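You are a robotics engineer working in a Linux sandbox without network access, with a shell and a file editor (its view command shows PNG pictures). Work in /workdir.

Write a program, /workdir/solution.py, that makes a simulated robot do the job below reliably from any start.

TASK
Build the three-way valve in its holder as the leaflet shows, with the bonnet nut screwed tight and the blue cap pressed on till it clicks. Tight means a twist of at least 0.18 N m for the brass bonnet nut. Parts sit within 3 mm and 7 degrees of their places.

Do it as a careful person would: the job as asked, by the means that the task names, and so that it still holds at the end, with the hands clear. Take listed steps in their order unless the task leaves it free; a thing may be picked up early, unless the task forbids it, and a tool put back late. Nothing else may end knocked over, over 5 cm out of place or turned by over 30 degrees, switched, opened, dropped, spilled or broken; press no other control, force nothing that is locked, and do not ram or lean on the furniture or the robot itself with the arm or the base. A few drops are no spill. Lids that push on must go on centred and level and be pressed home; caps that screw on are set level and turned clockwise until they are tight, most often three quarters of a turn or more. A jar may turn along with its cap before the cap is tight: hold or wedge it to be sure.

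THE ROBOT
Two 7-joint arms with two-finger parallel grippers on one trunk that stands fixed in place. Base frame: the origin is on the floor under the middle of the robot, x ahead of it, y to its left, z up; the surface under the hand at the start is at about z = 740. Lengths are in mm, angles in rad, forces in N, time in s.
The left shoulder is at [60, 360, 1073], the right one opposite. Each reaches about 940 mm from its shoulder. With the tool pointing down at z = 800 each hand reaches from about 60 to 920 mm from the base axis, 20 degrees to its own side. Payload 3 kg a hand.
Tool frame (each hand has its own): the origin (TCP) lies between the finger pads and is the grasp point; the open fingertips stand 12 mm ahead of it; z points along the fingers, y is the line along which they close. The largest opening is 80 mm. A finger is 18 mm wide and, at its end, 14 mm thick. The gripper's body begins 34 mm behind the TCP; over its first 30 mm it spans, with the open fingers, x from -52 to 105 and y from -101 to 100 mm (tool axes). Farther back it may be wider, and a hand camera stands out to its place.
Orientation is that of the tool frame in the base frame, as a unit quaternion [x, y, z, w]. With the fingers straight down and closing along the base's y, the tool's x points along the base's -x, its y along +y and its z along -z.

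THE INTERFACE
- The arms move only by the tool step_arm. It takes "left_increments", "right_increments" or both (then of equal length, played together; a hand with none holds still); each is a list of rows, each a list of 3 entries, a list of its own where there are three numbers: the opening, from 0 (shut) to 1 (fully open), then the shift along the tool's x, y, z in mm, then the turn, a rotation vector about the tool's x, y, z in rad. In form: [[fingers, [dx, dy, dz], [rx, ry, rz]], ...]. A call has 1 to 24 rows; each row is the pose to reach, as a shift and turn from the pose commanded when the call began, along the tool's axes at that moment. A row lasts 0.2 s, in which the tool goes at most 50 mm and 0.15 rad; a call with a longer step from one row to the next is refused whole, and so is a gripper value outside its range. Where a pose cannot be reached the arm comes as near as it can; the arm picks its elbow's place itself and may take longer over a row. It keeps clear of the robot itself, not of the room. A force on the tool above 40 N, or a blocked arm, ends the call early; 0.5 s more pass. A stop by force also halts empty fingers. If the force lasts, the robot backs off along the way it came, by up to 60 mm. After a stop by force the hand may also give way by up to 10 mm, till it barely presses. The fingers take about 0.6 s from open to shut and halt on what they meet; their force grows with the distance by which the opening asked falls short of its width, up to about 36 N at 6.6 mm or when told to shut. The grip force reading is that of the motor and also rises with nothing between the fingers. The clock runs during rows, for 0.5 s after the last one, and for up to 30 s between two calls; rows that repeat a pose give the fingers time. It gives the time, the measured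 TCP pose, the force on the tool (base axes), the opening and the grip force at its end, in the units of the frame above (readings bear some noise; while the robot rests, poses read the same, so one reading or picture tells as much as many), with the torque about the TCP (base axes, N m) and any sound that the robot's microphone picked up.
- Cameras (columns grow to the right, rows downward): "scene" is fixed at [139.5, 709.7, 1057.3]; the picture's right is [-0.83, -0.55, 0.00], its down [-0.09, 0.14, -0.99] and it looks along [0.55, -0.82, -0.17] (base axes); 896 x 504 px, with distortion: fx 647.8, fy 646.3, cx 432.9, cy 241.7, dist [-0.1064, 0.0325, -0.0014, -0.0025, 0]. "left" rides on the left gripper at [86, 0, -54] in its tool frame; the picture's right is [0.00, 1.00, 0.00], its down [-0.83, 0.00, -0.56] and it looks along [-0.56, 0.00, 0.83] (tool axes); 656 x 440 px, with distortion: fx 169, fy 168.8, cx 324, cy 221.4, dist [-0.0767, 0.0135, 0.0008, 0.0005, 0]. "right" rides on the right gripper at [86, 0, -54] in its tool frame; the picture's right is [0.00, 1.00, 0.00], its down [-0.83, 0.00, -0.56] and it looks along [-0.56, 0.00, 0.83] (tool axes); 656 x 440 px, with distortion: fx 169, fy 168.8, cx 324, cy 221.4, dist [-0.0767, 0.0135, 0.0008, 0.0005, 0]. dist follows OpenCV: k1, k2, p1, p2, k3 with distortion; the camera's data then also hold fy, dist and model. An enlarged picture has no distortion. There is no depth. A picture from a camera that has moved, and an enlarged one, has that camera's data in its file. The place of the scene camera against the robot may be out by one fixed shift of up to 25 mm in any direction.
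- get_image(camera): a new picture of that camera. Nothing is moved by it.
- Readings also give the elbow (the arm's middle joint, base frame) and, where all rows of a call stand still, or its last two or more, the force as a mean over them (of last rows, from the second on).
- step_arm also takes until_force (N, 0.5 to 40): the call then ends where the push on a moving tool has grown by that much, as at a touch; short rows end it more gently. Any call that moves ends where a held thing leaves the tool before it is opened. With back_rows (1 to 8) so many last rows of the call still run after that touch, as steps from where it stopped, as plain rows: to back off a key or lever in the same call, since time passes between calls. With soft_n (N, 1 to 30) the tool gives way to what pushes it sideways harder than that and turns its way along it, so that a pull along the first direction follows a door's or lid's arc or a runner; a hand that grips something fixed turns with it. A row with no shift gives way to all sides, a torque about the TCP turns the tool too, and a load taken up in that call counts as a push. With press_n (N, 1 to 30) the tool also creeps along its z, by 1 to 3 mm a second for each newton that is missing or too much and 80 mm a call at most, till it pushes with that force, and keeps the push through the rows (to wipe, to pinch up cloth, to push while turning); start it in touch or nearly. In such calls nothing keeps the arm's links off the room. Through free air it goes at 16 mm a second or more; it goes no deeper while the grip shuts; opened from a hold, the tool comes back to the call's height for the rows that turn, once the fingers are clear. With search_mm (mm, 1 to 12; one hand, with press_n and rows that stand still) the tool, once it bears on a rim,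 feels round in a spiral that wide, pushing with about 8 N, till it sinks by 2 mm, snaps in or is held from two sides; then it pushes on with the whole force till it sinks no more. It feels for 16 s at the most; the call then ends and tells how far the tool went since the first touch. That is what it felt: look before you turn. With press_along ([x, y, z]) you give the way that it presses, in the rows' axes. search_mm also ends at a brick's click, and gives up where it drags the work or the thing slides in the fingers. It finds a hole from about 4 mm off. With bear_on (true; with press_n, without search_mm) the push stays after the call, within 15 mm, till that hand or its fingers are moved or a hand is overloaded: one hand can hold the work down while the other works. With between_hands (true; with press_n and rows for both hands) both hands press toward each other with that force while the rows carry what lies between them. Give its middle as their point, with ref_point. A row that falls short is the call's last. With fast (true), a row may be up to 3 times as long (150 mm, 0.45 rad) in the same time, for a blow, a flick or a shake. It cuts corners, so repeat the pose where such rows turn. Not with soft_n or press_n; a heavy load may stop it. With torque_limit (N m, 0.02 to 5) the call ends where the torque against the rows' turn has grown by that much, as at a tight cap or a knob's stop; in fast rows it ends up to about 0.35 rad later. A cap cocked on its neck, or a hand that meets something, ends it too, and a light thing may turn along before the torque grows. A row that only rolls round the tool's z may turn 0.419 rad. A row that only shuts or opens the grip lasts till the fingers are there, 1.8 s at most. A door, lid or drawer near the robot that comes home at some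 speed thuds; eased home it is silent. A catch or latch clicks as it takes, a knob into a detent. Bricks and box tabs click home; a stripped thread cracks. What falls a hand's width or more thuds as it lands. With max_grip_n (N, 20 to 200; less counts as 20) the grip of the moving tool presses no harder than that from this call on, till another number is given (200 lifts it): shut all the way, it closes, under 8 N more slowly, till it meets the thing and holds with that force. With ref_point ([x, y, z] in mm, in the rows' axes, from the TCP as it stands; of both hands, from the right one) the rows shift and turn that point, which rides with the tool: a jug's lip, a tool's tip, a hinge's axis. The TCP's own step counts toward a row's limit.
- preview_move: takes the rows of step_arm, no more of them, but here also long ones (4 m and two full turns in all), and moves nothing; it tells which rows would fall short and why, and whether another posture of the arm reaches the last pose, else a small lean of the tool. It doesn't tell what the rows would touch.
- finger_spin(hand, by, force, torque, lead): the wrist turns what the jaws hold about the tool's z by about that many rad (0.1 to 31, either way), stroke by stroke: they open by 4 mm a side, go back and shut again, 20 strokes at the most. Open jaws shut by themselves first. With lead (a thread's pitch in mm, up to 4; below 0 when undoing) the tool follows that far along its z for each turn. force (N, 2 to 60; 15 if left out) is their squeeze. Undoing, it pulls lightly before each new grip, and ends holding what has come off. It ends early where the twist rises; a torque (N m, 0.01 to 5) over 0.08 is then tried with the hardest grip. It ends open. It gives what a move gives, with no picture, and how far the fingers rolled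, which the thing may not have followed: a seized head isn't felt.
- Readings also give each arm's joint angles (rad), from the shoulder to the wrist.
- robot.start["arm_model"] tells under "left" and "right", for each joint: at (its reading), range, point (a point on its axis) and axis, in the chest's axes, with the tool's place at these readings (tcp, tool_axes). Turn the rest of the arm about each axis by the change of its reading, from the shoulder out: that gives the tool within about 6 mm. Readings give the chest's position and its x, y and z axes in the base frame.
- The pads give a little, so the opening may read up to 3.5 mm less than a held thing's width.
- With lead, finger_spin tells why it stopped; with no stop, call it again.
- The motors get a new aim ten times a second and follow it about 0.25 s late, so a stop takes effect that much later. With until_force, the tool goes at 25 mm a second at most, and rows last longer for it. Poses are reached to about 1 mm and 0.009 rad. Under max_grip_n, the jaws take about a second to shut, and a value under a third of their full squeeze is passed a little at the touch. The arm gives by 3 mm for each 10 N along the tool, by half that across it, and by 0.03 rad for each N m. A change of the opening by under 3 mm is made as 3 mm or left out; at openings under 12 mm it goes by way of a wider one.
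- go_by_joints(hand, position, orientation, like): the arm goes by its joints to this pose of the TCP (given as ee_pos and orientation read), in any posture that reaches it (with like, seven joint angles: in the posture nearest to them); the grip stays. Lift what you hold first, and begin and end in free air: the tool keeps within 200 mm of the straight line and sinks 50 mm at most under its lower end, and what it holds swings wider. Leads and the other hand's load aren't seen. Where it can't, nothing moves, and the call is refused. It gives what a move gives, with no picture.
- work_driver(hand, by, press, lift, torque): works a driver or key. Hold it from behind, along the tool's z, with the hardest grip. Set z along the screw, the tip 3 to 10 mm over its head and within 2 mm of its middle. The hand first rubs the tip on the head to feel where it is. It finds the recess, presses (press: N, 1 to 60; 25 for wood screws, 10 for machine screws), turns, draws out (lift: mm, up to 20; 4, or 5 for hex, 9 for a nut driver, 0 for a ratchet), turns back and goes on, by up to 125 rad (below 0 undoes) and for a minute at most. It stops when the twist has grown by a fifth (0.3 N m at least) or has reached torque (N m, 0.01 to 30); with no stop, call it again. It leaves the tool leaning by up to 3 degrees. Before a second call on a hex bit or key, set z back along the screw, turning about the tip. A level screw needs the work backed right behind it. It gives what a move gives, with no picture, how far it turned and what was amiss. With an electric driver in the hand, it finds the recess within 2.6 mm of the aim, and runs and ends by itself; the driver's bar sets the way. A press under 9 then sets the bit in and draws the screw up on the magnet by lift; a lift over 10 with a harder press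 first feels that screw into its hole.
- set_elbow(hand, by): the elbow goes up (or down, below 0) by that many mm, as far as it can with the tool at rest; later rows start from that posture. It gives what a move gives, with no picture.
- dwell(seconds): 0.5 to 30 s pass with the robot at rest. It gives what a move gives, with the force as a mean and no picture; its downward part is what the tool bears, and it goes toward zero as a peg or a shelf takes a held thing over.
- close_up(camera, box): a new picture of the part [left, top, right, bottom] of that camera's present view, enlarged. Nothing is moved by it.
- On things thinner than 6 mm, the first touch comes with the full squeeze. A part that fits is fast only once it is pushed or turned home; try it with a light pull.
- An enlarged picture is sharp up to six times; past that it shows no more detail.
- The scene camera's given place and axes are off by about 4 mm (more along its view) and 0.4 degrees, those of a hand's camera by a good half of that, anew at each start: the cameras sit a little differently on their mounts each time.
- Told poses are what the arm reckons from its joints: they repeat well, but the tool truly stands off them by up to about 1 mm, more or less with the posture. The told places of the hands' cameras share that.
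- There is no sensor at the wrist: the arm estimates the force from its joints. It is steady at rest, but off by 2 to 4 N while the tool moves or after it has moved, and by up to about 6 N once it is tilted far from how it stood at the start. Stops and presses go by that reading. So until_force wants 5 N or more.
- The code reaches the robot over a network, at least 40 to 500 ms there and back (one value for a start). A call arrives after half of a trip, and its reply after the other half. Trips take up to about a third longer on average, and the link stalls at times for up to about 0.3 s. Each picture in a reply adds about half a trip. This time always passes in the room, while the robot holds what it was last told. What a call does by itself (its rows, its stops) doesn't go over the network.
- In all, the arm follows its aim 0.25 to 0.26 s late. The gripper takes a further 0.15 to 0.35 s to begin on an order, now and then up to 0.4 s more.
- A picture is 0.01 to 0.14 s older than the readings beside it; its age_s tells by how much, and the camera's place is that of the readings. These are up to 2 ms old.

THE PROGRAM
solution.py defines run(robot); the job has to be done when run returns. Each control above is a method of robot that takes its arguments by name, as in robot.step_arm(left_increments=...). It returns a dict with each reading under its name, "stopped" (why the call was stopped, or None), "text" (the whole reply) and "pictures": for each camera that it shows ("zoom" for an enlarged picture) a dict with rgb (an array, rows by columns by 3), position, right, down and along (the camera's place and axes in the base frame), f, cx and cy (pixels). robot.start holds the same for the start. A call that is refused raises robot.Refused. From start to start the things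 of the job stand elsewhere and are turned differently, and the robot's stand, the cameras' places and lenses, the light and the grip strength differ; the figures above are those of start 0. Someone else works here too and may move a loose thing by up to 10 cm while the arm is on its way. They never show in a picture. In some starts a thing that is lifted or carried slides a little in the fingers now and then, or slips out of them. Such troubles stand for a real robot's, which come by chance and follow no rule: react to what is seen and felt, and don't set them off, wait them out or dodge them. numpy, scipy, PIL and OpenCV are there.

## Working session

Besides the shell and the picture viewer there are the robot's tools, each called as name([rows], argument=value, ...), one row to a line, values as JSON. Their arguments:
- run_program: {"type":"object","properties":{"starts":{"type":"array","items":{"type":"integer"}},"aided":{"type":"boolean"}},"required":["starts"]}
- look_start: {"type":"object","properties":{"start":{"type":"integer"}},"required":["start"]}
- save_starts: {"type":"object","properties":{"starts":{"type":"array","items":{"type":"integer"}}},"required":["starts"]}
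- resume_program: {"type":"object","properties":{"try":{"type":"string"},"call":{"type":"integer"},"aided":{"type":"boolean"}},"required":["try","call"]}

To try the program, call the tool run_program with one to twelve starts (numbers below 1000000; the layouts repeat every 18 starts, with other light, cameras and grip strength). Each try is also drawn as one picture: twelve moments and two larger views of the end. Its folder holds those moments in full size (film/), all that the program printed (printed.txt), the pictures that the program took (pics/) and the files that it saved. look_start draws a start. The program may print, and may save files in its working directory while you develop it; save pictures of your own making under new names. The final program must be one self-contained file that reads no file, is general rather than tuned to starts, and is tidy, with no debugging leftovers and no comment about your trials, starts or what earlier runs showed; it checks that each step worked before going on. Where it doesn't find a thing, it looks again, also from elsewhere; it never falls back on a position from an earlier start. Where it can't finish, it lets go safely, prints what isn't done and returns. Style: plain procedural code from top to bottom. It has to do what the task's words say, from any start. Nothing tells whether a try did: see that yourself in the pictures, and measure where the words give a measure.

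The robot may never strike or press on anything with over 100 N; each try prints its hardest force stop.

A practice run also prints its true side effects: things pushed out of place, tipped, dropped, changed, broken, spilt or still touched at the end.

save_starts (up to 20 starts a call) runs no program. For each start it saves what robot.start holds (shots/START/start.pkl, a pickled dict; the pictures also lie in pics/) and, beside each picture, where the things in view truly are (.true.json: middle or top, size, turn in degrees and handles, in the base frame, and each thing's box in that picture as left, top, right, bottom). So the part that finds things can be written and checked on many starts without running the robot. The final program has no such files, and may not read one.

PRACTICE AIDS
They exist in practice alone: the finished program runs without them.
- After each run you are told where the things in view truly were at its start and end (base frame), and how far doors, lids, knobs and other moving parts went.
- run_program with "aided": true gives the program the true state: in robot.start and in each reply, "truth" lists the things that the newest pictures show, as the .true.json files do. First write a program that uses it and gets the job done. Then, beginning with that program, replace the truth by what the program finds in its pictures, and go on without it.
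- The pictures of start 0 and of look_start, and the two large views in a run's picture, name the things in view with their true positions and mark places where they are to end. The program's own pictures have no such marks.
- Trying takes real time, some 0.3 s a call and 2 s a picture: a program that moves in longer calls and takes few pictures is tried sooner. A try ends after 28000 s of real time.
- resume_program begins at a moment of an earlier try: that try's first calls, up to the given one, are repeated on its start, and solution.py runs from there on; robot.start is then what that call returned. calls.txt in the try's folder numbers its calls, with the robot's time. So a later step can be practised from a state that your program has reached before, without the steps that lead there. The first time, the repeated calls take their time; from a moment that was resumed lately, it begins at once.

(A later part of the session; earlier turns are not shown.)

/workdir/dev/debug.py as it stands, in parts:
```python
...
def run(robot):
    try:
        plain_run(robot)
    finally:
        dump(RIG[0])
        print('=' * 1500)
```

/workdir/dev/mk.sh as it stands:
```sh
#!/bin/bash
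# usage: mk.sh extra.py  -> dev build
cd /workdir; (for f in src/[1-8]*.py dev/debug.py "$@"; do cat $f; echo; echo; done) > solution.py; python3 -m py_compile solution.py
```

```bash
cd /workdir; cat src/50_plan.py src/60_look.py
```

```text
# ---------------------------------------------------------------- keeping track of the table

def cells_near(point, radius):
    return np.hypot(MAP_X - point[0], MAP_Y - point[1]) < radius


def cells_under(points):
    cells = np.round((points[..., :2] - [MAP_X[0, 0], MAP_Y[0, 0]]) / CELL).astype(int)
    return tuple(np.clip(cells, 0, np.array(MAP_X.shape) - 1).T)


def heights_of(name, pose):
    """The map of a thing's heights over the table."""
    heights = np.zeros(MAP_X.shape)
    near = cells_near(pose[:3, 3], 95)
    levels = np.arange(1, top_of(name, pose) - TABLE + 3, 2.0)
    points = np.stack(np.broadcast_arrays(MAP_X[near, None], MAP_Y[near, None], TABLE + levels), -1)
    filled = inside(placed([part for part in MODELS[name] if not part["hole"]], pose), points, -1.0)
    heights[near] = (filled * (levels + 1)).max(1)
    return heights


def top_of(name, pose):
    return carry(pose, OUTLINES[name])[:, 2].max()


def note(rig, name, pose):
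    """Remembers where a thing is; None for one that is in the hand or lost."""
    rig["poses"].pop(name, None)
    rig["heights"].pop(name, None)
    if pose is not None:
        rig["poses"][name], rig["heights"][name] = pose, heights_of(name, pose)


def obstacles(rig, but=None):
    return np.max([rig["furniture"]] + [heights for name, heights in rig["heights"].items() if name != but], 0)


# ---------------------------------------------------------------- planning

def hand_points(opening):
    """Points on the underside of the fingers, the gripper's body and its camera, in the tool frame."""
    boxes = [((-9, 9), side * (opening / 2 + np.array(y)), (z, z)) for side in (-1, 1)
             for y, z in (((0, 15), 12), ((0, 28), -10))]
    boxes += [((-21, 21), (-102, 102), (-34, -34)), ((-50, 50), (-35, 35), (-40, -40)),
              ((-26, -26), (-102, 102), (-95, -60)), ((26, 26), (-102, 102), (-95, -60)),
              ((52, 96), (-24, 24), (-50, -50)), ((112, 112), (-24, 24), (-75, -66))]
    ranges = [[np.linspace(low, high, int(abs(high - low) / 4) + 1) for low, high in box] for box in boxes]
    return np.vstack([np.stack(np.meshgrid(*axes), -1).reshape(-1, 3) for axes in ranges])


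def loaded_points(rig, hand):
    """The points of a hand as it is now, and of what it holds."""
    points = hand_points(max(rig["opening"][hand], width(rig, hand)))
    if rig["held"][hand] is None:
        return points
    name, held = rig["held"][hand]
    return np.vstack([points, carry(held, OUTLINES[name])])


def with_wrist(hand, pose, points):
    """A hand's points at a pose, and points under the wrist, which comes low when the hand is tilted."""
    discs = ((carry(pose, [0, 0, -170]), 50, 45), (shoulder(hand) + wrist(hand, pose), 90, 62))
    return np.vstack([carry(pose, points)] + [centre + grid(6, r, r) - [0, 0, drop] for centre, r, drop in discs])


def margins(heights):
    """The obstacles grown by more and more, each with the margin that this gives."""
    return [(margin, ndimage.maximum_filter(heights, 2 * int(margin / CELL) + 1)) for margin in (2, 6, 12, 20)]


def clearance(grown, points):
    """By about how many mm these points keep off the obstacles."""
    cells, kept = cells_under(points), 0
    for margin, heights in grown:
        below = heights[cells]
        if (points[:, 2] - TABLE < below + np.where(below > 0, 3 + margin / 4, 0.3)).any():
            break
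        kept = margin
    return kept


def within_reach(hand, pose):
    inward = -unit(wrist(hand, pose) * [1, 1, 0])
    return shifted(pose, 1.1 * max(stretch(hand, pose) - REACH, 0) * inward)


def travel(rig, hand, target):
    """Goes to a pose through free air, over whatever is in the way. A load is carried low."""
    start = rig["aim"][hand]
    poses = [within_reach(hand, pose) for pose in [start] + path(hand, start, target, 25)]
    along = np.linspace(0, np.linalg.norm((target - start)[:2, 3]), len(poses))
    loaded = rig["held"][hand] is not None
    least = 28 if loaded or along[-1] < 130 else 100
    floor = TABLE + np.maximum(ndimage.maximum_filter(obstacles(rig), 17) + 12, least)
    points = loaded_points(rig, hand)
    heights = np.array([pose[2, 3] for pose in poses])
    needed = heights + [(floor[cells_under(spots)] - spots[:, 2]).max()
                        for spots in (with_wrist(hand, pose, points) for pose in poses)]
    if loaded:
        heights[1:-1] = heights.min()
    heights = (np.maximum(heights, needed) - 1.5 * np.abs(along - along[:, None])).max(1)
    move(rig, hand, *map(at_height, poses, heights), target)


def park(rig, hand):
    home = tool_pose([420, 400 * SIDE[hand], 1000], 0)
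    if np.linalg.norm((rig["aim"][hand] - home)[:3, 3]) > 20:
        travel(rig, hand, home)


def take_turn(rig, hand):
    """Gets the other arm out of the way."""
    park(rig, HANDS[hand == "left"])


def free_pose(rig, hand, poses):
    """The first of these poses that a hand reaches with room to spare, or None."""
    grown, points = margins(obstacles(rig)), loaded_points(rig, hand)
    return next((pose for pose in poses
                 if reachable(hand, pose) and clearance(grown, with_wrist(hand, pose, points)) >= 12), None)


def grasp_poses(name, pose):
    """Tool poses for gripping a part as it rests, each with the part's width there."""
    if abs(pose[2, 2]) > 0.7:
        (height, grips), heading = GRIPS[name], heading_of(pose[:, 0])
    else:
        (height, size), heading = LYING_GRIPS[name], heading_of(pose[:, 2])
        grips = [(0, size), (180, size)]
    ground = carry(pose, OUTLINES[name])[:, 2].min()
    for tilt in TILTS:
        for angle, size in grips:
            grasp = tool_pose(carry(pose, [0, 0, height]), heading + np.radians(angle), tilt) @ pose_of([0, 0, -8])
            lowest = max(ground, TABLE) + 12 * np.cos(tilt) + 9 * abs(np.sin(tilt)) + 0.9
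            yield at_height(grasp, max(grasp[2, 3], lowest)), size


def choose_grasp(rig, name, drawback):
    """The best way to grip a part, as hand, tool pose, width and opening, or None.

    drawback(hand, grasp) tells how badly a grasp serves later on.
    """
    options = [(drawback(hand, grasp) + abs(wrap(tool_yaw(grasp) - bearing(hand, grasp)))
                + max(stretch(hand, grasp) - 660, 0) / 15, hand, grasp, size)
               for grasp, size in grasp_poses(name, rig["poses"][name]) for hand in HANDS if reachable(hand, grasp)]
    grown = margins(obstacles(rig, name))
    best, best_cost = None, np.inf
    for base, hand, grasp, size in sorted(options, key=lambda option: option[0]):
        for spare in (22, 11) if base + 3 < best_cost else ():
            room = clearance(grown, with_wrist(hand, grasp, hand_points(size + spare)))
            cost = base + 60 / max(room, 1) + (22 - spare) / 4
            if room and cost < best_cost:
                best, best_cost = (hand, grasp, size, size + spare), cost
    return best


def resting_goals(rig, hand):
    """Tool poses that leave a held part at rest on a free spot; those first that leave it most nearly upright."""
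    name, held = rig["held"][hand]
    now, heights = rig["aim"][hand], obstacles(rig)
    tips = np.array([0] + [tip for _, tip in TUMBLES[name] if tip in (90, 95, 180)])
    ways = []
    for tilt in np.radians(np.arange(-52, 51, 2)):
        tool = tool_pose((0, 0, 0), 0, tilt)
        misses = np.abs(tips - np.degrees(lean_of(tool @ held)))
        foot, fingers = (carry(tool, points)[:, 2].min() for points in (carry(held, OUTLINES[name]), hand_points(20)))
        if misses.min() < 13 and foot - fingers < 10:
            tool = shifted(tool, -middle(name, tool @ held) * [1, 1, 0] - [0, 0, min(foot, fingers)])
            ways.append((tips[misses.argmin()] + 2 * misses.min() + max(foot - fingers, 0), tool))
    room = np.minimum(ndimage.distance_transform_edt((heights == 0) & rig["table"]) * CELL - LOOKS[name][1],
                      0.5 * ndimage.distance_transform_edt(heights < 40) * CELL)[::10, ::10].ravel()
    spots = np.stack([MAP_X[::10, ::10].ravel(), MAP_Y[::10, ::10].ravel()], 1)
    outward = spots - shoulder(hand)[:2]
    for _, tool in sorted(ways, key=lambda way: way[0]):
        lying = abs((tool @ held)[2, 2]) < 0.7
        off = np.abs(np.linalg.norm(outward, axis=1) - (470 if lying else 580)) - (70 if lying else 180)
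        cost = np.linalg.norm(spots - now[:2, 3], axis=1) + 12 * np.maximum(65 - room, 0) + 20 * np.maximum(off, 0)
        for spot in [spot for spot in np.argsort(cost)[:300] if room[spot] > 25]:
            if lying:
                yaws = [heading_of(outward[spot]) - heading_of((tool @ held)[:, 2])]
            else:
                yaws = tool_yaw(now) + np.radians([0, 30, -30, 60, -60, 120, -120, 180])
            for yaw in yaws:
                yield upright(*spots[spot], TABLE, yaw) @ tool
# ---------------------------------------------------------------- measuring

def survey(rig, names, offset=0.0):
    """Looks over the whole table with both hands and notes where these things are."""
    views = []
    for hand in HANDS:
        for x, z in ((750, 1030), (480, 1000)):
            travel(rig, hand, tool_pose([x - abs(offset), (210 + offset) * SIDE[hand], z], 0))
            views += [picture(rig, hand, box) for box in SURVEY_BOXES]
    bare = bare_table(views)
    rig["furniture"] = furniture_heights(bare)
    rig["table"] = open_table(bare, rig["furniture"])
    for name in names:
        note(rig, name, None)
    for name in sorted(names, key=lambda name: -LOOKS[name][1]):
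        pose, share = search(views, name, rig["table"] & (obstacles(rig) == 0) & ~rig["mistaken"].get(name, np.False_))
        if DEBUG and (share < .45): print('survey', name, None if pose is None else brief(pose), round(share, 2))
        if share > 0.3:
            note(rig, name, pose)


def two_views(rig, hand, hover, point, radius):
    """Views of a point from beside a pose and from that pose, where the hand stays."""
    heading = turn([0, 0, tool_yaw(hover)])
    shifts = ([75, 0, 10], [40, 60, 10], [40, -60, 10], [0, 70, 10], [0, -70, 10], [-70, 0, 0])
    asides = [shifted(hover, heading @ shift) for shift in shifts]
    if rig["held"][hand]:
        asides.sort(key=lambda pose: np.linalg.norm((pose - rig["aim"][hand])[:3, 3]))
    aside = free_pose(rig, hand, asides + [shifted(hover, [0, 0, 70])])
    views = []
    for pose in [hover] if aside is None else [aside, hover]:
        travel(rig, hand, pose)
        views.append(look_at(rig, hand, point, radius))
    return views


def cover(views, rig, but):
    """Tells the views what may hide things in them."""
    for name, pose in rig["poses"].items():
        if name not in but and any(np.linalg.norm((pose - rig["poses"][other])[:2, 3]) < 120 for other in but):
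            for view in views:
                view["covers"].append(placed(MODELS[name], pose))


def colour_share(views, pose, points, ranges):
    """The share of these points of a thing that have a colour."""
    return np.mean([sample(coloured(view, ranges), project(view, carry(pose, points))).mean() for view in views])


def body_evidence(views, pose):
    """How well brass shows where a pose has the body's ports, and its green band where that should be."""
    ports = [[r * np.cos(a), r * np.sin(a), z] for a in PORTS for r in (28, 31, 34) for z in (10, 14, 18)]
    band = [[x, y, 12 + np.sqrt(10.6 ** 2 - y ** 2)] for x in (20, 21, 22) for y in (-4, -2, 0, 2, 4)]
    return (colour_share(views, pose, ports, LOOKS["body"][3])
            + 0.2 * colour_share(views, pose, band, [(0.15, 3), (0.1, 3), (-3, 3)]))


def examine(views, name, pose):
    """The pose of a part that was last seen at about this one, and the share of its edges that were found."""
    point = np.append(middle(name, pose)[:2], TABLE)
    fits = []
    for tumble in [(0, 0)] + TUMBLES[name]:
        poses = rest_poses(name, tumble, point)
        for group in [poses[k:k + 9] for k in range(0, 36, 9)] if name == "body" else [poses]:
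            seen, share = match_resting(views, name, group, 9, 0.8)
            fits.append((share + (body_evidence(views, seen) if name == "body" else 0) + 0.05 * (tumble[1] == 0), seen, share))
    if DEBUG: print('  rests', [(round(np.degrees(lean_of(p))), round(float(q), 2)) for q, p, _ in fits])
    return max(fits, key=lambda fit: fit[0])[1:]


def bore_signs(view, pose):
    """For each side of the stem's plug that faces a view: how much less it mirrors the table where a bore would be."""
    eye = carry(np.linalg.inv(pose), view["pose"][:3, 3])
    found = {}
    for side in range(4):
        if abs(wrap(np.arctan2(eye[1], eye[0]) - side * np.pi / 2)) < np.radians(56):
            levels = []
            for heights in ((6.5, 7.8, 9.2, 10.5), (15, 16, 17, 18)):
                points = [[9.6 * np.cos(a), 9.6 * np.sin(a), z] for z in heights
                          for a in side * np.pi / 2 + np.array([-0.25, -0.12, 0, 0.12, 0.25])]
                levels.append(sample(tones(view), project(view, carry(pose, points)))[:, 0].mean())
            found[side] = float(levels[1] - levels[0])
    return found


def turn_stem_right(rig, hand):
    """Walks round the standing stem till its one blank side is known, and notes the pose accordingly."""
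    pose, signs = rig["poses"]["stem"], {}
    yaws = yaw_of(pose) + np.pi / 4 + np.arange(4) * np.pi / 2
    first = np.abs(wrap(yaws - bearing(hand, pose_of(pose[:3, 3])))).argmin()
    for yaw in yaws[(first + np.array([0, 2, 1, 3])) % 4]:
        stands = [tool_pose(carry(upright(*pose[:3, 3], yaw), [-back, 0, z]), yaw) for z in (105, 150) for back in (45, 15, -15)]
        stand = free_pose(rig, hand, stands)
        if stand is not None:
            travel(rig, hand, stand)
            view = look_at(rig, hand, carry(pose, [0, 0, 30]), 40)
            seen, _ = refine([view], MODELS["stem"], pose, [1, 1, 0.1, 0, 0, 0], 1.5)
            for side, sign in bore_signs(view, seen).items():
                signs.setdefault(side, []).append(sign)
        means = {side: np.mean(values) for side, values in signs.items()}
        if DEBUG: print('  bores', {k: np.round(v, 2).tolist() for k, v in signs.items()})
        blank = [side for side in range(4) if means.get(side, 0) < 0.1]
        if len(blank) == 1:
            break
    else:
        if len(means) < 4:
            raise Trouble("the stem's bores can't be seen")
        blank = [min(means, key=means.get)]
    note(rig, "stem", pose @ upright(0, 0, 0, (blank[0] - 1) * np.pi / 2))


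def measure_held(rig, hand, name, held):
    """A part's pose in the hand, which it may have slid from."""
    view = look_at(rig, hand, middle(name, rig["aim"][hand] @ held), 1.2 * max(LOOKS[name][1], HEIGHTS[name] / 2) + 12)
    view = dict(view, pose=rig["mount"][hand], covers=[finger_model(view["width"])])
    spin = 0.1 * bool(LOOKS[name][0])
    same, same_share = refine([view], MODELS[name], held, [1, 1, 0.15, 0.004, 0.004, spin], 1.5)
    tipped = [pose_of(axes=turn([0, angle, 0])) @ held for angle in np.radians(np.arange(-24, 25, 4))]
    start = best_match([view], MODELS[name], tipped, grid(0.7, 9, 0, 9), 0.5)
    slid, slid_share = refine([view], MODELS[name], start, [3, 0.5, 3, 0.01, 0.1, spin], 1.5)
    if DEBUG: print('  held', name, held[:3, 3].round(1), 'same', same[:3, 3].round(1), round(same_share, 2), 'slid', slid[:3, 3].round(1), np.degrees(Rotation.from_matrix(slid[:3, :3] @ held[:3, :3].T).as_rotvec()).round(1), round(slid_share, 2))
    return (slid, slid_share) if slid_share > same_share + 0.1 else (same, same_share)


def built_model(rig):
    """The holder and all that is in it, in the holder's frame."""
    back = np.linalg.inv(rig["poses"]["holder"])
    return sum((placed(MODELS[name], back @ rig["poses"][name]) for name in rig["built"]), MODELS["holder"])


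def measure_valve(rig, views):
    """Notes where these views have the holder and what is in it."""
    old = rig["poses"]["holder"]
    model = built_model(rig)
    start = best_match(views, model, [old], grid(0.8, 4, 4), 0.8)
    new, share = refine(views, model, start, [9, 9, 0.5, 0.001, 0.001, 0.03], 1.8, upright(*start[:2, 3], TABLE, yaw_of(old)))
    if DEBUG: print('  valve', brief(new), round(share, 2))
    if share < 0.3:
        raise Trouble("the holder isn't seen as it should be")
    for name in ["holder"] + rig["built"]:
        note(rig, name, new @ np.linalg.inv(old) @ rig["poses"][name])


def measure_built(rig, views, name):
    """Notes where a part that is in the holder stands within its play."""
    views = [dict(view, covers=list(view["covers"])) for view in views]
    cover(views, rig, [name])
    lean = 0.008 * (name == "stem")
    pose, share = refine(views, MODELS[name], rig["poses"][name], [0.5, 0.5, 0.2, lean, lean, 0.06], 1.5)
    if DEBUG: print('  built', name, brief(np.linalg.inv(rig['poses']['holder']) @ pose), round(share, 2))
    if share > 0.25:
        note(rig, name, pose)


def seat_of(rig, name):
    """Where a part belongs."""
    holder = rig["poses"]["holder"]
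    base = rig["poses"][(["holder"] + rig["built"][:2])[-1]]
    x, y, _ = carry(base, [0, 0, 55])
    return upright(x, y, holder[2, 3] + SEATS[name], yaw_of(base if name == "handle" else holder))


def find_on_valve(rig, views, name):
    """Where on the valve's axis a part is, or None."""
    seat = seat_of(rig, name)
    note(rig, name, seat)
    views = [dict(view, covers=list(view["covers"])) for view in views]
    cover(views, rig, [name])
    note(rig, name, None)
    period = LOOKS[name][0]
    turns = np.radians(np.arange(-30, 31, 10) if name in ("nut", "handle") else [0])
    fits = []
    for rise in np.arange(0, 126 - SEATS[name] if name not in ("body", "stem") else 36, 6.0):
        poses = [seat @ upright(0, 0, rise, angle) for angle in turns]
        start = best_match(views, MODELS[name], poses, grid(0.7, 1.5, 1.5, 3), 0.6)
        fits.append(refine(views, MODELS[name], start, [0.6, 0.6, 2, 0.02, 0.02, 0.1 * bool(period)], 1.5))
        if rise == 0 and fits[0][1] > 0.5:
            break
    pose, share = max(fits, key=lambda fit: fit[1])
    if DEBUG: print('  on valve', name, brief(np.linalg.inv(seat) @ pose), [round(f[1], 2) for f in fits])
    return pose if share > 0.3 else None
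```

```bash
cd /workdir; cat src/70_task.py
```

```text
# ---------------------------------------------------------------- handling parts

def loose_parts(rig):
    return [name for name in ORDER if name not in rig["built"]]


def on_valve(rig, name):
    """Whether a part was last seen upright on the valve's axis."""
    pose = rig["poses"].get(name)
    return pose is not None and lean_of(pose) < 0.2 and np.linalg.norm((pose - seat_of(rig, name))[:2, 3]) < 6


def find_again(rig, name):
    """Looks for a lost thing on the table and on the valve, from new places each time."""
    for offset in (0, -60, 70):
        if name not in rig["poses"]:
            survey(rig, ["stand"] + loose_parts(rig), offset)
        if name not in rig["poses"] and name == loose_parts(rig)[0]:
            look_at_valve(rig, name)
    if name not in rig["poses"]:
        raise Trouble(f"the {name} isn't found")


def setting_poses(rig, name, held, near):
    """The tool poses that hold a part in its seat, those first that are turned least from the pose near."""
    seat = seat_of(rig, name)
    if name in ("body", "stem", "handle"):
        turns = [0, np.pi] if name == "handle" else [0]
    else:
        headings = [0, np.pi] if name == "cap" else np.radians(np.arange(0, 360, 30))
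        turns = np.array(headings) - tool_yaw(np.linalg.inv(held))
    poses = [seat @ upright(0, 0, 0, angle) @ np.linalg.inv(held) for angle in turns]
    return sorted(poses, key=lambda pose: abs(wrap(tool_yaw(pose) - tool_yaw(near))))


def serves(rig, hand, name, grasp):
    """Whether a part that is taken in this grasp can go straight to its seat."""
    held = np.linalg.inv(grasp) @ rig["poses"][name]
    if held[2, 2] > -0.998 or name == "handle" and abs(held[1, 0]) > 0.7:
        return False
    return any(reachable(hand, goal) for goal in setting_poses(rig, name, held, grasp))


def plan(rig, name, like=None):
    """The grip for a part: one that takes it to its seat if there is one, else one for setting it down better.

    With like, only grips close to that one count.
    """
    pose = rig["poses"][name]

    def drawback(hand, grasp):
        held = np.linalg.inv(grasp) @ pose
        if like and (hand != like[0] or angle_between(grasp, like[1]) > 0.25):
            return np.inf
        if lean_of(pose) > 0.3:
            return 30 * min(lean_of(tool_pose((0, 0, 0), 0, tilt) @ held) for tilt in TILTS)
        awkward = 8 * abs(held[1, 0]) * (name == "handle") + 4 * np.arccos(min(-grasp[2, 2], 1)) + 2 * (held[0, 2] > 0.1)
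        return awkward + 40 * (not serves(rig, hand, name, grasp))

    return choose_grasp(rig, name, drawback)


def approach(rig, name):
    """Brings a hand over a part and measures the part from there. Returns the grip for taking it."""
    for _ in range(5):
        pose, grip = rig["poses"][name], plan(rig, name)
        if grip is None:
            break
        hand, grasp = grip[:2]
        take_turn(rig, hand)
        rig["opening"][hand] = 80.0
        if DEBUG: rig['tag'] = (name, 'table')
        hover = at_height(grasp, max(grasp[2, 3] + 45, top_of(name, pose) + 35))
        views = two_views(rig, hand, hover, middle(name, pose), max(LOOKS[name][1], HEIGHTS[name] / 2) + 30)
        seen, share = examine(views, name, pose)
        if DEBUG: print('t%.0f' % rig['reading']['t'], name, hand, 'direct' if serves(rig, hand, name, grasp) else 'FETCH', 'tilt %.0f' % np.degrees(np.arccos(min(1, -grasp[2, 2]))), 'yaw %.0f' % np.degrees(tool_yaw(grasp)), 'table', brief(seen), round(share, 2))
        if share < 0.42:
            break
        if name == "stem" and rig["stem known"]:
            seen = seen @ upright(0, 0, 0, np.pi / 2 * np.round(wrap(yaw_of(pose) - yaw_of(seen)) / (np.pi / 2)))
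        direct = serves(rig, hand, name, grasp)
        note(rig, name, seen)
        if name == "stem" and direct and lean_of(seen) < 0.1 and not rig["stem known"]:
            if DEBUG: rig['tag'] = (name, 'bores')
            turn_stem_right(rig, hand)
            rig["stem known"] = True
            continue
        grip = plan(rig, name, grip)
        if grip and serves(rig, hand, name, grip[1]) == direct and abs(lean_of(seen) - lean_of(pose)) < 0.4:
            return grip
    rig["mistaken"][name] = cells_near(middle(name, rig["poses"][name]), 25) | rig["mistaken"].get(name, False)
    note(rig, name, None)
    raise Trouble(f"the {name} can't be seen or got at where it was thought to be")


def take(rig, name, hand, grasp, size, opening):
    """Grips a part from above."""
    pose = rig["poses"][name]
    rig["opening"][hand] = opening
    move(rig, hand, at_height(grasp, rig["aim"][hand][2, 3]), settle=4)
    raise_elbow(rig, hand)
    note(rig, name, None)
    if feel(rig, hand, grasp, 7, 4) and rig["aim"][hand][2, 3] > grasp[2, 3] + 2:
        raise Trouble(f"the fingers met something on their way to the {name}")
    set_opening(rig, hand, 0)
    if not 0.8 * size - 1 < width(rig, hand) < size + 1.5:
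        set_opening(rig, hand, opening)
        raise Trouble(f"the fingers didn't close on the {name}")
    if DEBUG: rig['tag'] = (name, 'gripped'); rig['lifted'] = rig['reading']['t'], rig['aim'][hand][:3, 3].copy()
    held = np.linalg.inv(look_at(rig, hand, middle(name, pose), 45)["tool"]) @ pose
    rig["held"][hand] = name, shifted(held, [0, -middle(name, held)[1], 0])
    rig["mistaken"].pop(name, None)


def still_held(rig, hand):
    """Measures the part in a hand anew."""
    name, held = rig["held"][hand]
    if DEBUG: rig['tag'] = (name, 'held')
    held, _ = measure_held(rig, hand, name, held)
    rig["held"][hand] = name, held
    return held


def lift(rig, hand, by):
    move(rig, hand, shifted(rig["aim"][hand], [0, 0, by]), step=15, settle=0)


def let_go(rig, hand):
    """Opens the fingers a little and draws the hand up."""
    rig["held"][hand] = None
    set_opening(rig, hand, min(width(rig, hand) + 12, 80))
    lift(rig, hand, 55)


def put_down(rig, hand):
    """Sets the part that a hand holds on a free spot of the table, as nearly upright as the wrist allows."""
    name, held = rig["held"][hand][0], still_held(rig, hand)
    grown, points = margins(obstacles(rig)), hand_points(width(rig, hand) + 12)
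    goal = next((goal for goal in resting_goals(rig, hand) if reachable(hand, goal)
                 and clearance(grown, with_wrist(hand, shifted(goal, [0, 0, 1]), points)) >= 12), None)
    if goal is None:
        raise Trouble(f"there is no room to put the {name} down")
    if DEBUG: print('  put down', name, 'tool', goal[:3, 3].round(), 'yaw %.0f' % np.degrees(tool_yaw(goal)), 'tilt %.0f' % np.degrees(np.arccos(min(1, -goal[2, 2]))), 'part', brief(goal @ held))
    travel(rig, hand, shifted(goal, [0, 0, 28]))
    raise_elbow(rig, hand)
    feel(rig, hand, shifted(goal, [0, 0, -8]), 5)
    pose = rig["aim"][hand] @ held
    let_go(rig, hand)
    tumble = min([(0, 0)] + TUMBLES[name], key=lambda tumble: abs(np.radians(tumble[1]) - lean_of(pose)))
    rests = rest_poses(name, tumble, np.append(middle(name, pose)[:2], TABLE))
    note(rig, name, min(rests, key=lambda rest: angle_between(rest, pose) - 9 * rest[:3, 2] @ pose[:3, 2]))
    rig["stem known"] = False


def bring_in_reach(rig, name):
    """Sets a part down anew till it stands so that a hand can take it to its seat. Returns that hand's grip."""
    for _ in range(7):
        grip = approach(rig, name)
        if serves(rig, grip[0], name, grip[1]):
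            return grip
        take(rig, name, *grip)
        lift(rig, grip[0], 28)
        put_down(rig, grip[0])
    raise Trouble(f"the {name} can't be taken so that it reaches its seat")


# ---------------------------------------------------------------- building

def valve_top(rig):
    return TABLE + max([45] + [SEATS[name] + HEIGHTS[name] for name in rig["built"]])


def carry_to_valve(rig, hand, name):
    """Brings the held part over its seat. Returns the tool pose that would have it in the seat."""
    goals = [goal for goal in setting_poses(rig, name, rig["held"][hand][1], rig["aim"][hand]) if reachable(hand, goal)]
    if not goals:
        raise Trouble(f"the {name} sits so in the hand that it can't reach its seat")
    rise = valve_top(rig) + 24 - seat_of(rig, name)[2, 3]
    if DEBUG: rig['tag'] = (name, 'valve')
    views = two_views(rig, hand, shifted(goals[0], [0, 0, rise]), rig["poses"]["holder"][:3, 3] + [0, 0, 55], 80)
    for view in views:
        view["covers"].append(placed(MODELS[name], view["tool"] @ rig["held"][hand][1]))
    measure_valve(rig, views)
    if name != "body":
        measure_built(rig, views, "body" if name == "stem" else "stem")
    return setting_poses(rig, name, still_held(rig, hand), goals[0])[0]


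def lower(rig, hand, name, goal):
    """Lowers the held part onto its seat. Tells by how much it stays short of where the hand can take it."""
    end = goal[2, 3] + {"packing": 8, "nut": 5.5, "cap": 1.2}.get(name, 0)
    feel(rig, hand, at_height(goal, end - 6), 9)
    if DEBUG: print('  lowered', name, 'short %.1f' % (rig["aim"][hand][2, 3] - end), 'off', (rig['aim'][hand] - goal)[:2, 3].round(1))
    if rig["aim"][hand][2, 3] - end > 2.5:
        play(rig, hand, [rig["aim"][hand]] * 4, press_n=9, search_mm=3)
        if DEBUG: print('  searched', name, 'short %.1f' % (rig["aim"][hand][2, 3] - end), 'off', (rig['aim'][hand] - goal)[:2, 3].round(1))
    return rig["aim"][hand][2, 3] - end


def screw_nut(rig, hand):
    """Turns the nut down till it has withstood the twist twice running."""
    rig["held"][hand] = None
    stops, axis = 0, rig["aim"][hand][:2, 3]
    for _ in range(6):
        reading = rig["reading"] = rig["robot"].finger_spin(hand=hand, by=12, force=20, torque=NUT_TWIST, lead=1.5)
        rig["aim"][hand] = shifted(measured(rig, hand), rig["offset"][hand])
        rig["opening"][hand] = width(rig, hand)
        move(rig, hand, pose_of([*axis, rig["aim"][hand][2, 3]], rig["aim"][hand][:3, :3]))
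        if DEBUG: print('  spin', reading[hand + '_ee_pos'], extra(reading))
        stops = stops + 1 if "rose to the torque" in reading["text"] else 0
        if stops == 2:
            return True
    return False


def make_fast(rig, hand, name, goal):
    """Tightens the nut or clicks the cap on, and lets go of the part."""
    if name == "nut":
        rig["fast"][name] = screw_nut(rig, hand)
    if name == "cap" and "snap" not in rig["heard"]:
        feel(rig, hand, shifted(goal, [0, 0, -10]), 18, 1.2)
    let_go(rig, hand)


def set_in(rig, name):
    """Takes a part from the table to its seat."""
    grip = bring_in_reach(rig, name)
    hand = grip[0]
    take(rig, name, *grip)
    lift(rig, hand, 28)
    for _ in range(3):
        goal = carry_to_valve(rig, hand, name)
        entry = shifted(goal, [0, 0, valve_top(rig) - seat_of(rig, name)[2, 3]])
        move(rig, hand, shifted(entry, [0, 0, 6]), step=8, settle=0)
        rig["heard"] = ""
        short = lower(rig, hand, name, goal)
        if short < 3 or name not in ("body", "stem") and rig["aim"][hand][2, 3] < entry[2, 3] - 5:
            return make_fast(rig, hand, name, goal)
        lift(rig, hand, entry[2, 3] + 24 - rig["aim"][hand][2, 3])
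    raise Trouble(f"the {name} doesn't go into its seat")


def valve_stand(rig, name, height):
    """A hand and a pose for it on the valve's axis, with the fingers across the run where that is in reach."""
    seat = seat_of(rig, name)
    stands = [(hand, tool_pose([*seat[:2, 3], height], yaw_of(seat) + angle)) for hand in HANDS for angle in (0, np.pi)]
    return min(stands, key=lambda stand: not reachable(*stand) and 1e4 or np.linalg.norm(
        (rig["aim"][stand[0]] - stand[1])[:3, 3]) + 50 * angle_between(rig["aim"][stand[0]], stand[1]))


def press_home(rig, name):
    """Presses on the cap with the shut fingertips, or on the packing with them astride the stem."""
    hand, pressing = valve_stand(rig, name, top_of(name, rig["poses"][name]) + 12)
    take_turn(rig, hand)
    rig["opening"][hand] = 0.0 if name == "cap" else 12.0
    over = at_height(pressing, max(valve_top(rig), pressing[2, 3]) + 30)
    travel(rig, hand, over)
    feel(rig, hand, shifted(pressing, [0, 0, -16]), 26 if name == "cap" else 10)
    move(rig, hand, over, step=15, settle=0)


def reseat(rig, name):
    """Grips a part that is on the valve but not home, and works it into its seat."""
    pose = rig["poses"][name]
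    grip = choose_grasp(rig, name, lambda hand, grasp: 0 if serves(rig, hand, name, grasp) else np.inf)
    if grip is None:
        raise Trouble(f"no hand can get at the {name} on the valve")
    hand, grasp = grip[:2]
    take_turn(rig, hand)
    travel(rig, hand, at_height(grasp, max(valve_top(rig), grasp[2, 3]) + 35))
    take(rig, name, *grip)
    goal = setting_poses(rig, name, rig["held"][hand][1], grasp)[0]
    if name in ("body", "stem", "handle"):
        square = turn([0, 0, wrap(yaw_of(rig["poses"]["holder"]) - yaw_of(pose), LOOKS[name][0])])
        goal[:3, :3] = square @ grasp[:3, :3]
    else:
        goal[:3, :3] = grasp[:3, :3]
    lower(rig, hand, name, goal)
    make_fast(rig, hand, name, goal)


def look_at_valve(rig, name):
    """Notes where a part is on the valve, if it is there."""
    holder = rig["poses"]["holder"]
    top = max(valve_top(rig), TABLE + SEATS[name] + HEIGHTS[name]) + 32
    hand = min(HANDS, key=lambda hand: np.linalg.norm((rig["aim"][hand] - holder)[:2, 3]))
    take_turn(rig, hand)
    rig["opening"][hand] = 80.0
    if DEBUG: rig['tag'] = (name, 'after')
    yaw = tool_yaw(rig["aim"][hand])
    stand = free_pose(rig, hand, [tool_pose([*holder[:2, 3], top], angle) for angle in (yaw, 0)])
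    views = two_views(rig, hand, stand, holder[:3, 3] + [0, 0, 62], 72)
    measure_valve(rig, views)
    note(rig, name, find_on_valve(rig, views, name))


def is_home(rig, name):
    if not on_valve(rig, name):
        return False
    pose, holder = rig["poses"][name], rig["poses"]["holder"]
    turned = abs(wrap(yaw_of(pose) - yaw_of(holder), np.pi)) if name in ("body", "stem", "handle") else 0
    fast = {"nut": rig["fast"].get("nut"), "cap": "snap" in rig["heard"]}.get(name, True)
    return abs(pose[2, 3] - seat_of(rig, name)[2, 3]) < 2.5 and turned < np.radians(4) and fast


def install(rig, name):
    """Does the next step toward having a part in its seat. Tells whether it sits there."""
    find_again(rig, name)
    if not on_valve(rig, name):
        set_in(rig, name)
    elif name in ("packing", "cap"):
        press_home(rig, name)
    else:
        reseat(rig, name)
    look_at_valve(rig, name)
    return is_home(rig, name)


def fetch(rig, name):
    """Brings a part nearer if it stands out of easy reach, while the valve isn't yet in the arm's way."""
    find_again(rig, name)
    grip = plan(rig, name)
    if grip and not serves(rig, grip[0], name, grip[1]):
        grip = approach(rig, name)
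        take(rig, name, *grip)
        lift(rig, grip[0], 28)
        put_down(rig, grip[0])
    return True


def free_hands(rig):
    """Puts down what a hand still holds after a mishap."""
    for hand in HANDS:
        if rig["held"][hand]:
            put_down(rig, hand)


def persist(rig, step, name, attempts):
    """Repeats a step for a part till it tells of success."""
    for _ in range(attempts):
        try:
            free_hands(rig)
            if step(rig, name):
                return True
        except (Trouble, rig["robot"].Refused) as trouble:
            print(f"Mishap: {trouble}.")
            rig["stem known"] = False
    return False


def build(rig):
    for hand in HANDS:
        travel(rig, hand, tool_pose([480, 210 * SIDE[hand], 1000], 0))
        calibrate(rig, hand)
    survey(rig, list(LOOKS))
    for name in ORDER[1:]:
        persist(rig, fetch, name, 3)
    for name in ORDER:
        if not persist(rig, install, name, 9):
            raise Trouble(f"the {name} could not be put in")
        note(rig, name, at_height(rig["poses"][name], seat_of(rig, name)[2, 3]))
        rig["built"].append(name)


def run(robot):
    rig = {"robot": robot, "reading": robot.start, "heard": "", "poses": {}, "heights": {}, "built": [], "fast": {},
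           "furniture": np.zeros(MAP_X.shape), "mistaken": {}, "stem known": False}
    rig["aim"] = {hand: measured(rig, hand) for hand in HANDS}
    for key, value in (("mount", camera_mount()), ("offset", np.zeros(3)), ("opening", 80.0), ("held", None)):
        rig[key] = dict.fromkeys(HANDS, value)
    if DEBUG: RIG.append(rig)
    try:
        build(rig)
        print("The valve is built.")
    except Trouble as trouble:
        print(f"Not done: {trouble}. Still to go in: {', '.join(loose_parts(rig))}.")
    for hand in HANDS:
        park(rig, hand)
```

```bash
cd /workdir; sed -i "s/print('=' \* 1500)/print(('=' + ' ' * 99 + '\\\\n') * 15)/" dev/debug.py; tail -3 dev/debug.py; dev/mk.sh && echo ok; ls runs | tail -5
```

```text
    finally:
        dump(RIG[0])
        print(('=' + ' ' * 99 + '\n') * 15)
ok
017_start8
018_start6
019_start0
019_start14
019_start9
```

run_program(starts=[0,9])

```text
start 0: the program ran to its end; ended at 814 s after 329 calls; force stops 0; side effects: none; picture: runs/020_start0/film.png
truly, at the start (base frame, mm): green-marked valve body middle [534.0, 86.0, 765.0], turned 141.0 degrees; steel valve stem middle [804.0, 126.0, 778.0], turned -88.0 degrees; white packing ring middle [766.0, 170.0, 744.0], turned 7.0 degrees; black steel gland middle [775.0, -259.0, 746.0], turned -145.0 degrees; yellow dust ring middle [680.0, 48.0, 744.0], turned -59.0 degrees; red wing handle middle [896.0, -324.0, 748.0], turned 165.0 degrees; brass bonnet nut middle [778.0, -149.0, 751.0], turned 55.0 degrees; blue stem cap middle [641.0, -229.0, 746.0], turned 50.0 degrees; plug stand middle [700.0, 200.0, 747.0], turned -90.0 degrees
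truly, at the end (base frame, mm): green-marked valve body middle [638.0, -81.0, 795.0], turned -91.0 degrees; steel valve stem middle [650.0, -81.0, 824.0], turned -93.0 degrees; white packing ring middle [650.0, -81.0, 814.0], turned -6.0 degrees; black steel gland middle [650.0, -81.0, 824.0], turned -158.0 degrees; yellow dust ring middle [650.0, -81.0, 838.0], turned -59.0 degrees; red wing handle middle [650.0, -80.0, 850.0], turned -91.0 degrees; brass bonnet nut middle [650.0, -81.0, 823.0], turned 33.0 degrees; blue stem cap middle [650.0, -81.0, 861.0], turned 100.0 degrees; plug stand middle [700.0, 200.0, 747.0], turned -90.0 degrees
5.2] F [-0.1, -1.8, -1.3] w 20.5 ['stopped in row 17 (right hand): touch']
  lowered handle short -0.3 off [0.7 0.2]
  valve [651.1 -79.7 739.4] yaw -89.9 lean 0.0 0.66
  on valve handle [ 0.4 -0.   0.4] yaw -0.4 lean 0.2 [0.74]
  rests [(0, 0.98), (180, 0.76), (94, 0.35)]
t772 cap right direct tilt 0 yaw 40 table [ 641.7 -228.9  740.7] yaw 0.0 lean 0.0 0.93
  valve [650.8 -79.4 739.2] yaw -89.8 lean 0.0 0.7
  built stem [-0.7  0.1 47.7] yaw -1.2 lean 0.4 0.54
  held cap [ 0.2 -0.  12.8] same [-0.1 -0.1 12.8] 0.55 slid [-1.3 -0.  13.6] [ 0.  -0.4 -0. ] 0.68
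  t795 r {'until_force': 9} [651.8, -80.2, 869.4] F [0.5, 0.2, 1.2] w 16.9 ['stopped in row 10 (right hand): touch']
  lowered cap short -0.3 off [1.5 0.3]
  t798 r {'until_force': 18} [650.4, -80.5, 868.2] F [-1.2, -0.8, 0.4] w 16.9 ['heard: snap', 'stopped in row 10 (right hand): touch']
  valve [651.2 -79.8 739.3] yaw -89.9 lean 0.0 0.67
  on valve cap [ 0.8 -0.   0.4] yaw -0.0 lean 0.2 [0.87]
The valve is built.
=                                                                                                   
=                                                                                                   
=                                                                                                   
=                                                                                                   
=                                                                                                   
=                                                                                                   
=                                                                                                   
=                                                                                                   
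=                                                                                                   
=                                                                                                   
=                                                                                                   
=                                                                                                   
=                                                                                                   
=                                                                                                   
=

start 9: the program ran to its end; ended at 822 s after 293 calls; force stops 0; side effects: none; picture: runs/020_start9/film.png
truly, at the start (base frame, mm): green-marked valve body middle [467.0, -130.0, 765.0], turned -27.0 degrees; steel valve stem middle [840.0, 94.0, 778.0], turned 49.0 degrees; white packing ring middle [783.0, -36.0, 744.0], turned 90.0 degrees; black steel gland middle [819.0, -111.0, 746.0], turned 8.0 degrees; yellow dust ring middle [581.0, -214.0, 744.0], turned 59.0 degrees; red wing handle middle [678.0, -235.0, 748.0], turned -125.0 degrees; brass bonnet nut middle [739.0, 75.0, 751.0], turned 42.0 degrees; blue stem cap middle [835.0, -237.0, 746.0], turned -44.0 degrees; plug stand middle [700.0, 200.0, 747.0], turned -90.0 degrees
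truly, at the end (base frame, mm): green-marked valve body middle [638.0, -81.0, 795.0], turned -91.0 degrees; steel valve stem middle [651.0, -81.0, 824.0], turned -91.0 degrees; white packing ring middle [651.0, -81.0, 814.0], turned 80.0 degrees; black steel gland middle [651.0, -81.0, 824.0], turned 16.0 degrees; yellow dust ring middle [651.0, -81.0, 838.0], turned 70.0 degrees; red wing handle middle [651.0, -81.0, 850.0], turned -90.0 degrees; brass bonnet nut middle [650.0, -81.0, 823.0], turned 5.0 degrees; blue stem cap middle [651.0, -81.0, 861.0], turned 46.0 degrees; plug stand middle [700.0, 200.0, 747.0], turned -90.0 degrees
 in row 4 (right hand): it sank and bears again, or is held from two sides']
  searched handle short 0.6 off [ 1.3 -0.9]
  valve [651.6 -80.8 739. ] yaw -90.1 lean 0.0 0.64
  on valve handle [-0.4 -1.   0.1] yaw 1.0 lean 0.4 [0.68]
  rests [(0, 1.0), (180, 0.66), (92, 0.27)]
t772 cap right direct tilt 0 yaw -0 table [ 836.2 -237.8  740.3] yaw -0.0 lean 0.0 0.95
  valve [651.6 -80.6 739.5] yaw -90.1 lean 0.0 0.64
  built stem [ 0.5  1.4 47.7] yaw -0.7 lean 0.4 0.62
  held cap [ 0. -0. 13.] same [ 0.3 -0.1 13.1] 0.57 slid [-1.  -0.1 13.8] [ 0.  -0.5 -0. ] 0.75
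  t801 r {'until_force': 9} [651.4, -81.7, 869.4] F [-0.6, 0.9, 1.4] w 16.9 ['stopped in row 10 (right hand): touch']
  lowered cap short -0.7 off [0.1 0.7]
  t804 r {'until_force': 18} [652.0, -81.2, 868.3] F [-0.2, 1.6, 0.2] w 16.9 ['heard: snap', 'stopped in row 9 (right hand): touch']
  valve [651.7 -80.7 739.2] yaw -90.2 lean 0.0 0.63
  on valve cap [ 0.4 -0.2  0.6] yaw -0.0 lean 0.1 [0.94]
The valve is built.
=                                                                                                   
=                                                                                                   
=                                                                                                   
=                                                                                                   
=                                                                                                   
=                                                                                                   
=                                                                                                   
=                                                                                                   
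=                                                                                                   
=                                                                                                   
=                                                                                                   
=                                                                                                   
=                                                                                                   
=                                                                                                   
=
```

```bash
cd /workdir; grep -v '^=' runs/020_start0/printed.txt | cut -c1-190
```

```text
calib left [-1.7 -1.   0.9] 0.89
calib right [ 0.1  0.6 -1.3] 0.82
  rests [(0, 0.85), (180, 0.3), (158, 0.26), (93, 0.24), (91, 0.4)]
t73 handle right FETCH tilt 34 yaw 18 table [ 896.9 -323.4  740.8] yaw 165.2 lean 0.0 0.8
  elbow [-0.037, 1.105, 0.124, 1.246, 0.319, 0.243, -0.618] [-0.3  0.2  0.1] ['right hand out of reach, approached as far as the arm can: row 1']
  held handle [ 4.9 -0.  15.7] same [ 5.  -0.3 15.7] 0.36 slid [ 6.2 -0.4 14.8] [-0.3  0.5  0.8] 0.45
  put down handle tool [ 815. -371.  756.] yaw 18 tilt 34 part [ 820. -370.  740.] yaw 164.9 lean 0.1
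  elbow [-0.26, 0.946, 0.311, 1.658, 0.333, 0.019, -0.801] [-0.5 -0.5  0.3] ['right hand out of reach, approached as far as the arm can: row 1']
  t102 r {'until_force': 5} [816.1, -372.4, 757.0] F [-1.1, -0.3, 0.5] w 20.5 ['stopped in row 17 (right hand): touch']
  rests [(0, 0.92), (0, 1.43), (0, 0.95), (0, 1.14), (89, 1.14), (91, 0.58), (91, 1.07), (90, 0.48)]
t116 body right direct tilt 0 yaw 51 table [527.2  76.9 740.6] yaw 140.9 lean 0.0 0.64
  valve [651.1 -79.4 739.5] yaw -89.9 lean 0.0 0.85
  held body [-0.3  0.1 43.1] same [ 0.1  0.1 43.1] 0.58 slid [ 0.1  0.  43.2] [0.1 0.3 0.4] 0.55
  t163 r {'until_force': 9} [650.6, -79.2, 814.0] F [0.4, 0.1, -1.0] w 27.7 ['stopped in row 14 (right hand): touch']
  lowered body short 0.5 off [0.2 0.8]
  valve [651.  -79.3 739.6] yaw -89.9 lean 0.0 0.66
  on valve body [-0.7  0.8  0.4] yaw 0.5 lean 0.6 [0.69]
  rests [(0, 0.66), (95, 0.19), (93, 0.17)]
t187 stem left direct tilt 0 yaw 2 table [804.4 125.6 740.2] yaw -1.0 lean 0.0 0.61
  bores {1: [0.19], 2: [0.17]}
  bores {1: [0.19], 2: [0.17]}
  bores {1: [0.19], 2: [0.17, 0.2], 3: [0.17]}
  rests [(0, 0.66), (96, 0.15), (95, 0.16)]
t207 stem left direct tilt 0 yaw -1 table [804.  125.5 740.4] yaw 0.6 lean 0.0 0.61
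  SLIP stem after 1.6 s moved [ 1.  0. 28.]
  t223 l  [804.5, 125.9, 835.9] F [-1.7, 1.0, -0.7] w 0.0 ['stopped in row 2 (left hand): the held thing left the tool']
Mishap: the stem has slipped out of the hand.
  rests [(0, 0.67), (94, 0.22), (94, 0.13)]
t264 stem left direct tilt 0 yaw 3 table [804.7 125.8 740.2] yaw 1.1 lean 0.0 0.62
  bores {1: [0.2], 2: [0.18]}
  bores {1: [0.2], 2: [0.18]}
  bores {1: [0.2], 2: [0.18, 0.2], 3: [0.17]}
  rests [(0, 0.65), (94, 0.13), (94, 0.12)]
t285 stem left direct tilt 0 yaw 1 table [804.5 125.9 740.3] yaw -0.5 lean 0.0 0.6
Mishap: the fingers didn't close on the stem.
  rests [(0, 0.66), (95, 0.19), (95, 0.12)]
t342 stem left direct tilt 0 yaw -0 table [804.6 126.  740.3] yaw -0.7 lean 0.0 0.61
  bores {1: [0.19], 2: [0.18]}
  bores {1: [0.19], 2: [0.18]}
  bores {1: [0.19], 2: [0.18, 0.2], 3: [0.17]}
  rests [(0, 0.69), (95, 0.18), (95, 0.14)]
t363 stem left direct tilt 0 yaw -1 table [804.5 126.  740.3] yaw 0.6 lean 0.0 0.64
  valve [650.5 -80.5 739.2] yaw -90.0 lean 0.0 0.73
  built body [-0.7  0.5 30.8] yaw 0.3 lean 0.6 0.62
  held stem [ 0.4  0.1 68.6] same [ 1.1 -0.1 68.6] 0.57 slid [ 1.6 -0.2 69.6] [ 0.2 -0.2  0.2] 0.77
  t394 l {'until_force': 9} [652.7, -79.8, 857.7] F [-0.8, -0.2, 0.9] w 6.3 ['stopped in row 24 (left hand): touch']
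  lowered stem short 1.5 off [ 0.  -0.4]
  valve [650.6 -80.6 739.5] yaw -90.1 lean 0.0 0.69
  on valve stem [-0.5 -0.1  1.3] yaw -0.1 lean 0.0 [0.68]
  rests [(0, 0.77), (90, 0.21)]
t411 packing left direct tilt 0 yaw -20 table [766.5 170.  740.8] yaw 0.0 lean 0.0 0.72
  valve [650.2 -80.5 739.7] yaw -90.0 lean 0.0 0.7
  built stem [-1.2  0.  47.6] yaw -0.1 lean 0.1 0.6
  held packing [-0.3  0.  15.2] same [-0.4  0.  15.1] 0.7 slid [-0.   0.  14.8] [ 0.  -0.3  0. ] 0.82
  t440 l {'until_force': 9} [651.0, -79.3, 833.3] F [-0.7, 1.0, 0.0] w 18.2 ['stopped in row 5 (left hand): touch']
  lowered packing short -0.5 off [0.6 0. ]
  valve [650.4 -80.6 739.3] yaw -90.0 lean 0.0 0.72
  on valve packing [ 1.1  0.5 -0.5] yaw 0.0 lean 0.2 [0.81]
  rests [(0, 0.82), (180, 0.34), (88, 0.3)]
t465 gland right direct tilt 0 yaw 10 table [ 776.1 -258.8  740.6] yaw -0.0 lean 0.0 0.77
  valve [650.7 -79.5 739.5] yaw -89.9 lean 0.0 0.69
  built stem [-0.9  0.2 47.6] yaw -0.2 lean 0.3 0.66
  held gland [-0.1 -0.  16.9] same [-0.3 -0.1 17. ] 0.75 slid [-0.7 -0.1 17.3] [ 0.   0.2 -0. ] 0.73
  t495 r {'until_force': 9} [651.1, -79.0, 835.5] F [1.4, -0.2, -0.1] w 24.9 ['stopped in row 5 (right hand): touch']
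  lowered gland short 0.1 off [0.4 0. ]
  valve [650.3 -79.8 739.6] yaw -89.9 lean 0.0 0.59
  on valve gland [ 0.1 -0.5  0.5] yaw 0.0 lean 0.2 [0.8]
  rests [(0, 0.71), (180, 0.45), (88, 0.34)]
t511 nut right direct tilt 0 yaw 26 table [ 778.6 -148.1  740.9] yaw -4.9 lean 0.0 0.66
  valve [650.5 -79.8 739.4] yaw -89.9 lean 0.0 0.74
  built stem [-0.9  0.2 47.7] yaw -0.4 lean 0.2 0.72
  held nut [ 0.1  0.1 21. ] same [ 0.1  0.1 21. ] 0.75 slid [ 0.4  0.1 20.9] [ 0.   0.8 -0.1] 0.79
  t543 r {'until_force': 9} [651.3, -79.2, 838.7] F [0.7, -0.9, 0.8] w 33.6 ['stopped in row 5 (right hand): touch']
  lowered nut short -0.3 off [ 0.7 -0.1]
  spin [649.6, -80.0, 837.2] ['fingers rolled: 12.008', 'strokes: 6']
  spin [649.8, -80.1, 837.5] ['fingers rolled: 6.894', 'strokes: 5', 'stopped: the twist at the wrist rose to the torque asked for']
  spin [650.6, -78.1, 838.4] ['fingers rolled: 0.017', 'strokes: 2', 'stopped: the twist at the wrist rose to the torque asked for']
  valve [650.8 -79.8 739.3] yaw -89.9 lean 0.0 0.58
  on valve nut [ 1.3 -0.7  0.9] yaw 2.7 lean 0.3 [0.86]
  rests [(0, 0.61), (86, 0.22)]
t671 dust right direct tilt 0 yaw 30 table [680.4  48.6 740.5] yaw -0.0 lean 0.0 0.56
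  valve [650.8 -79.8 739.5] yaw -89.9 lean 0.0 0.66
  built stem [-0.7  0.3 47.7] yaw -0.6 lean 0.4 0.57
  held dust [ 0.1  0.  13.4] same [-0.1  0.  13.5] 0.94 slid [-0.3  0.  13.6] [-0.  -0.2  0. ] 0.94
  t698 r {'until_force': 9} [651.7, -80.1, 848.1] F [0.4, -0.7, -1.1] w 23.0 ['stopped in row 21 (right hand): touch']
  lowered dust short 0.3 off [ 0.6 -0.1]
  valve [650.7 -79.7 739.6] yaw -90.0 lean 0.0 0.68
  on valve dust [ 0.6 -0.3  0.5] yaw -0.0 lean 0.2 [0.73]
  rests [(0, 0.59), (180, 0.4), (163, 0.35), (91, 0.25), (91, 0.3)]
t716 handle right direct tilt 0 yaw -9 table [ 817.7 -370.2  740.3] yaw 170.7 lean 0.0 0.54
  valve [650.8 -79.5 739.1] yaw -89.8 lean 0.0 0.71
  built stem [-0.7  0.1 47.7] yaw -1.1 lean 0.4 0.65
  held handle [-0.9  0.  13.1] same [-1.6 -0.  13.1] 0.74 slid [-1.1 -0.  12.8] [ 0.1  0.3 -0.2] 0.67
  t754 r {'until_force': 9} [651.3, -80.7, 855.2] F [-0.1, -1.8, -1.3] w 20.5 ['stopped in row 17 (right hand): touch']
  lowered handle short -0.3 off [0.7 0.2]
  valve [651.1 -79.7 739.4] yaw -89.9 lean 0.0 0.66
  on valve handle [ 0.4 -0.   0.4] yaw -0.4 lean 0.2 [0.74]
  rests [(0, 0.98), (180, 0.76), (94, 0.35)]
t772 cap right direct tilt 0 yaw 40 table [ 641.7 -228.9  740.7] yaw 0.0 lean 0.0 0.93
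  valve [650.8 -79.4 739.2] yaw -89.8 lean 0.0 0.7
  built stem [-0.7  0.1 47.7] yaw -1.2 lean 0.4 0.54
  held cap [ 0.2 -0.  12.8] same [-0.1 -0.1 12.8] 0.55 slid [-1.3 -0.  13.6] [ 0.  -0.4 -0. ] 0.68
  t795 r {'until_force': 9} [651.8, -80.2, 869.4] F [0.5, 0.2, 1.2] w 16.9 ['stopped in row 10 (right hand): touch']
  lowered cap short -0.3 off [1.5 0.3]
  t798 r {'until_force': 18} [650.4, -80.5, 868.2] F [-1.2, -0.8, 0.4] w 16.9 ['heard: snap', 'stopped in row 10 (right hand): touch']
  valve [651.2 -79.8 739.3] yaw -89.9 lean 0.0 0.67
  on valve cap [ 0.8 -0.   0.4] yaw -0.0 lean 0.2 [0.87]
The valve is built.
```

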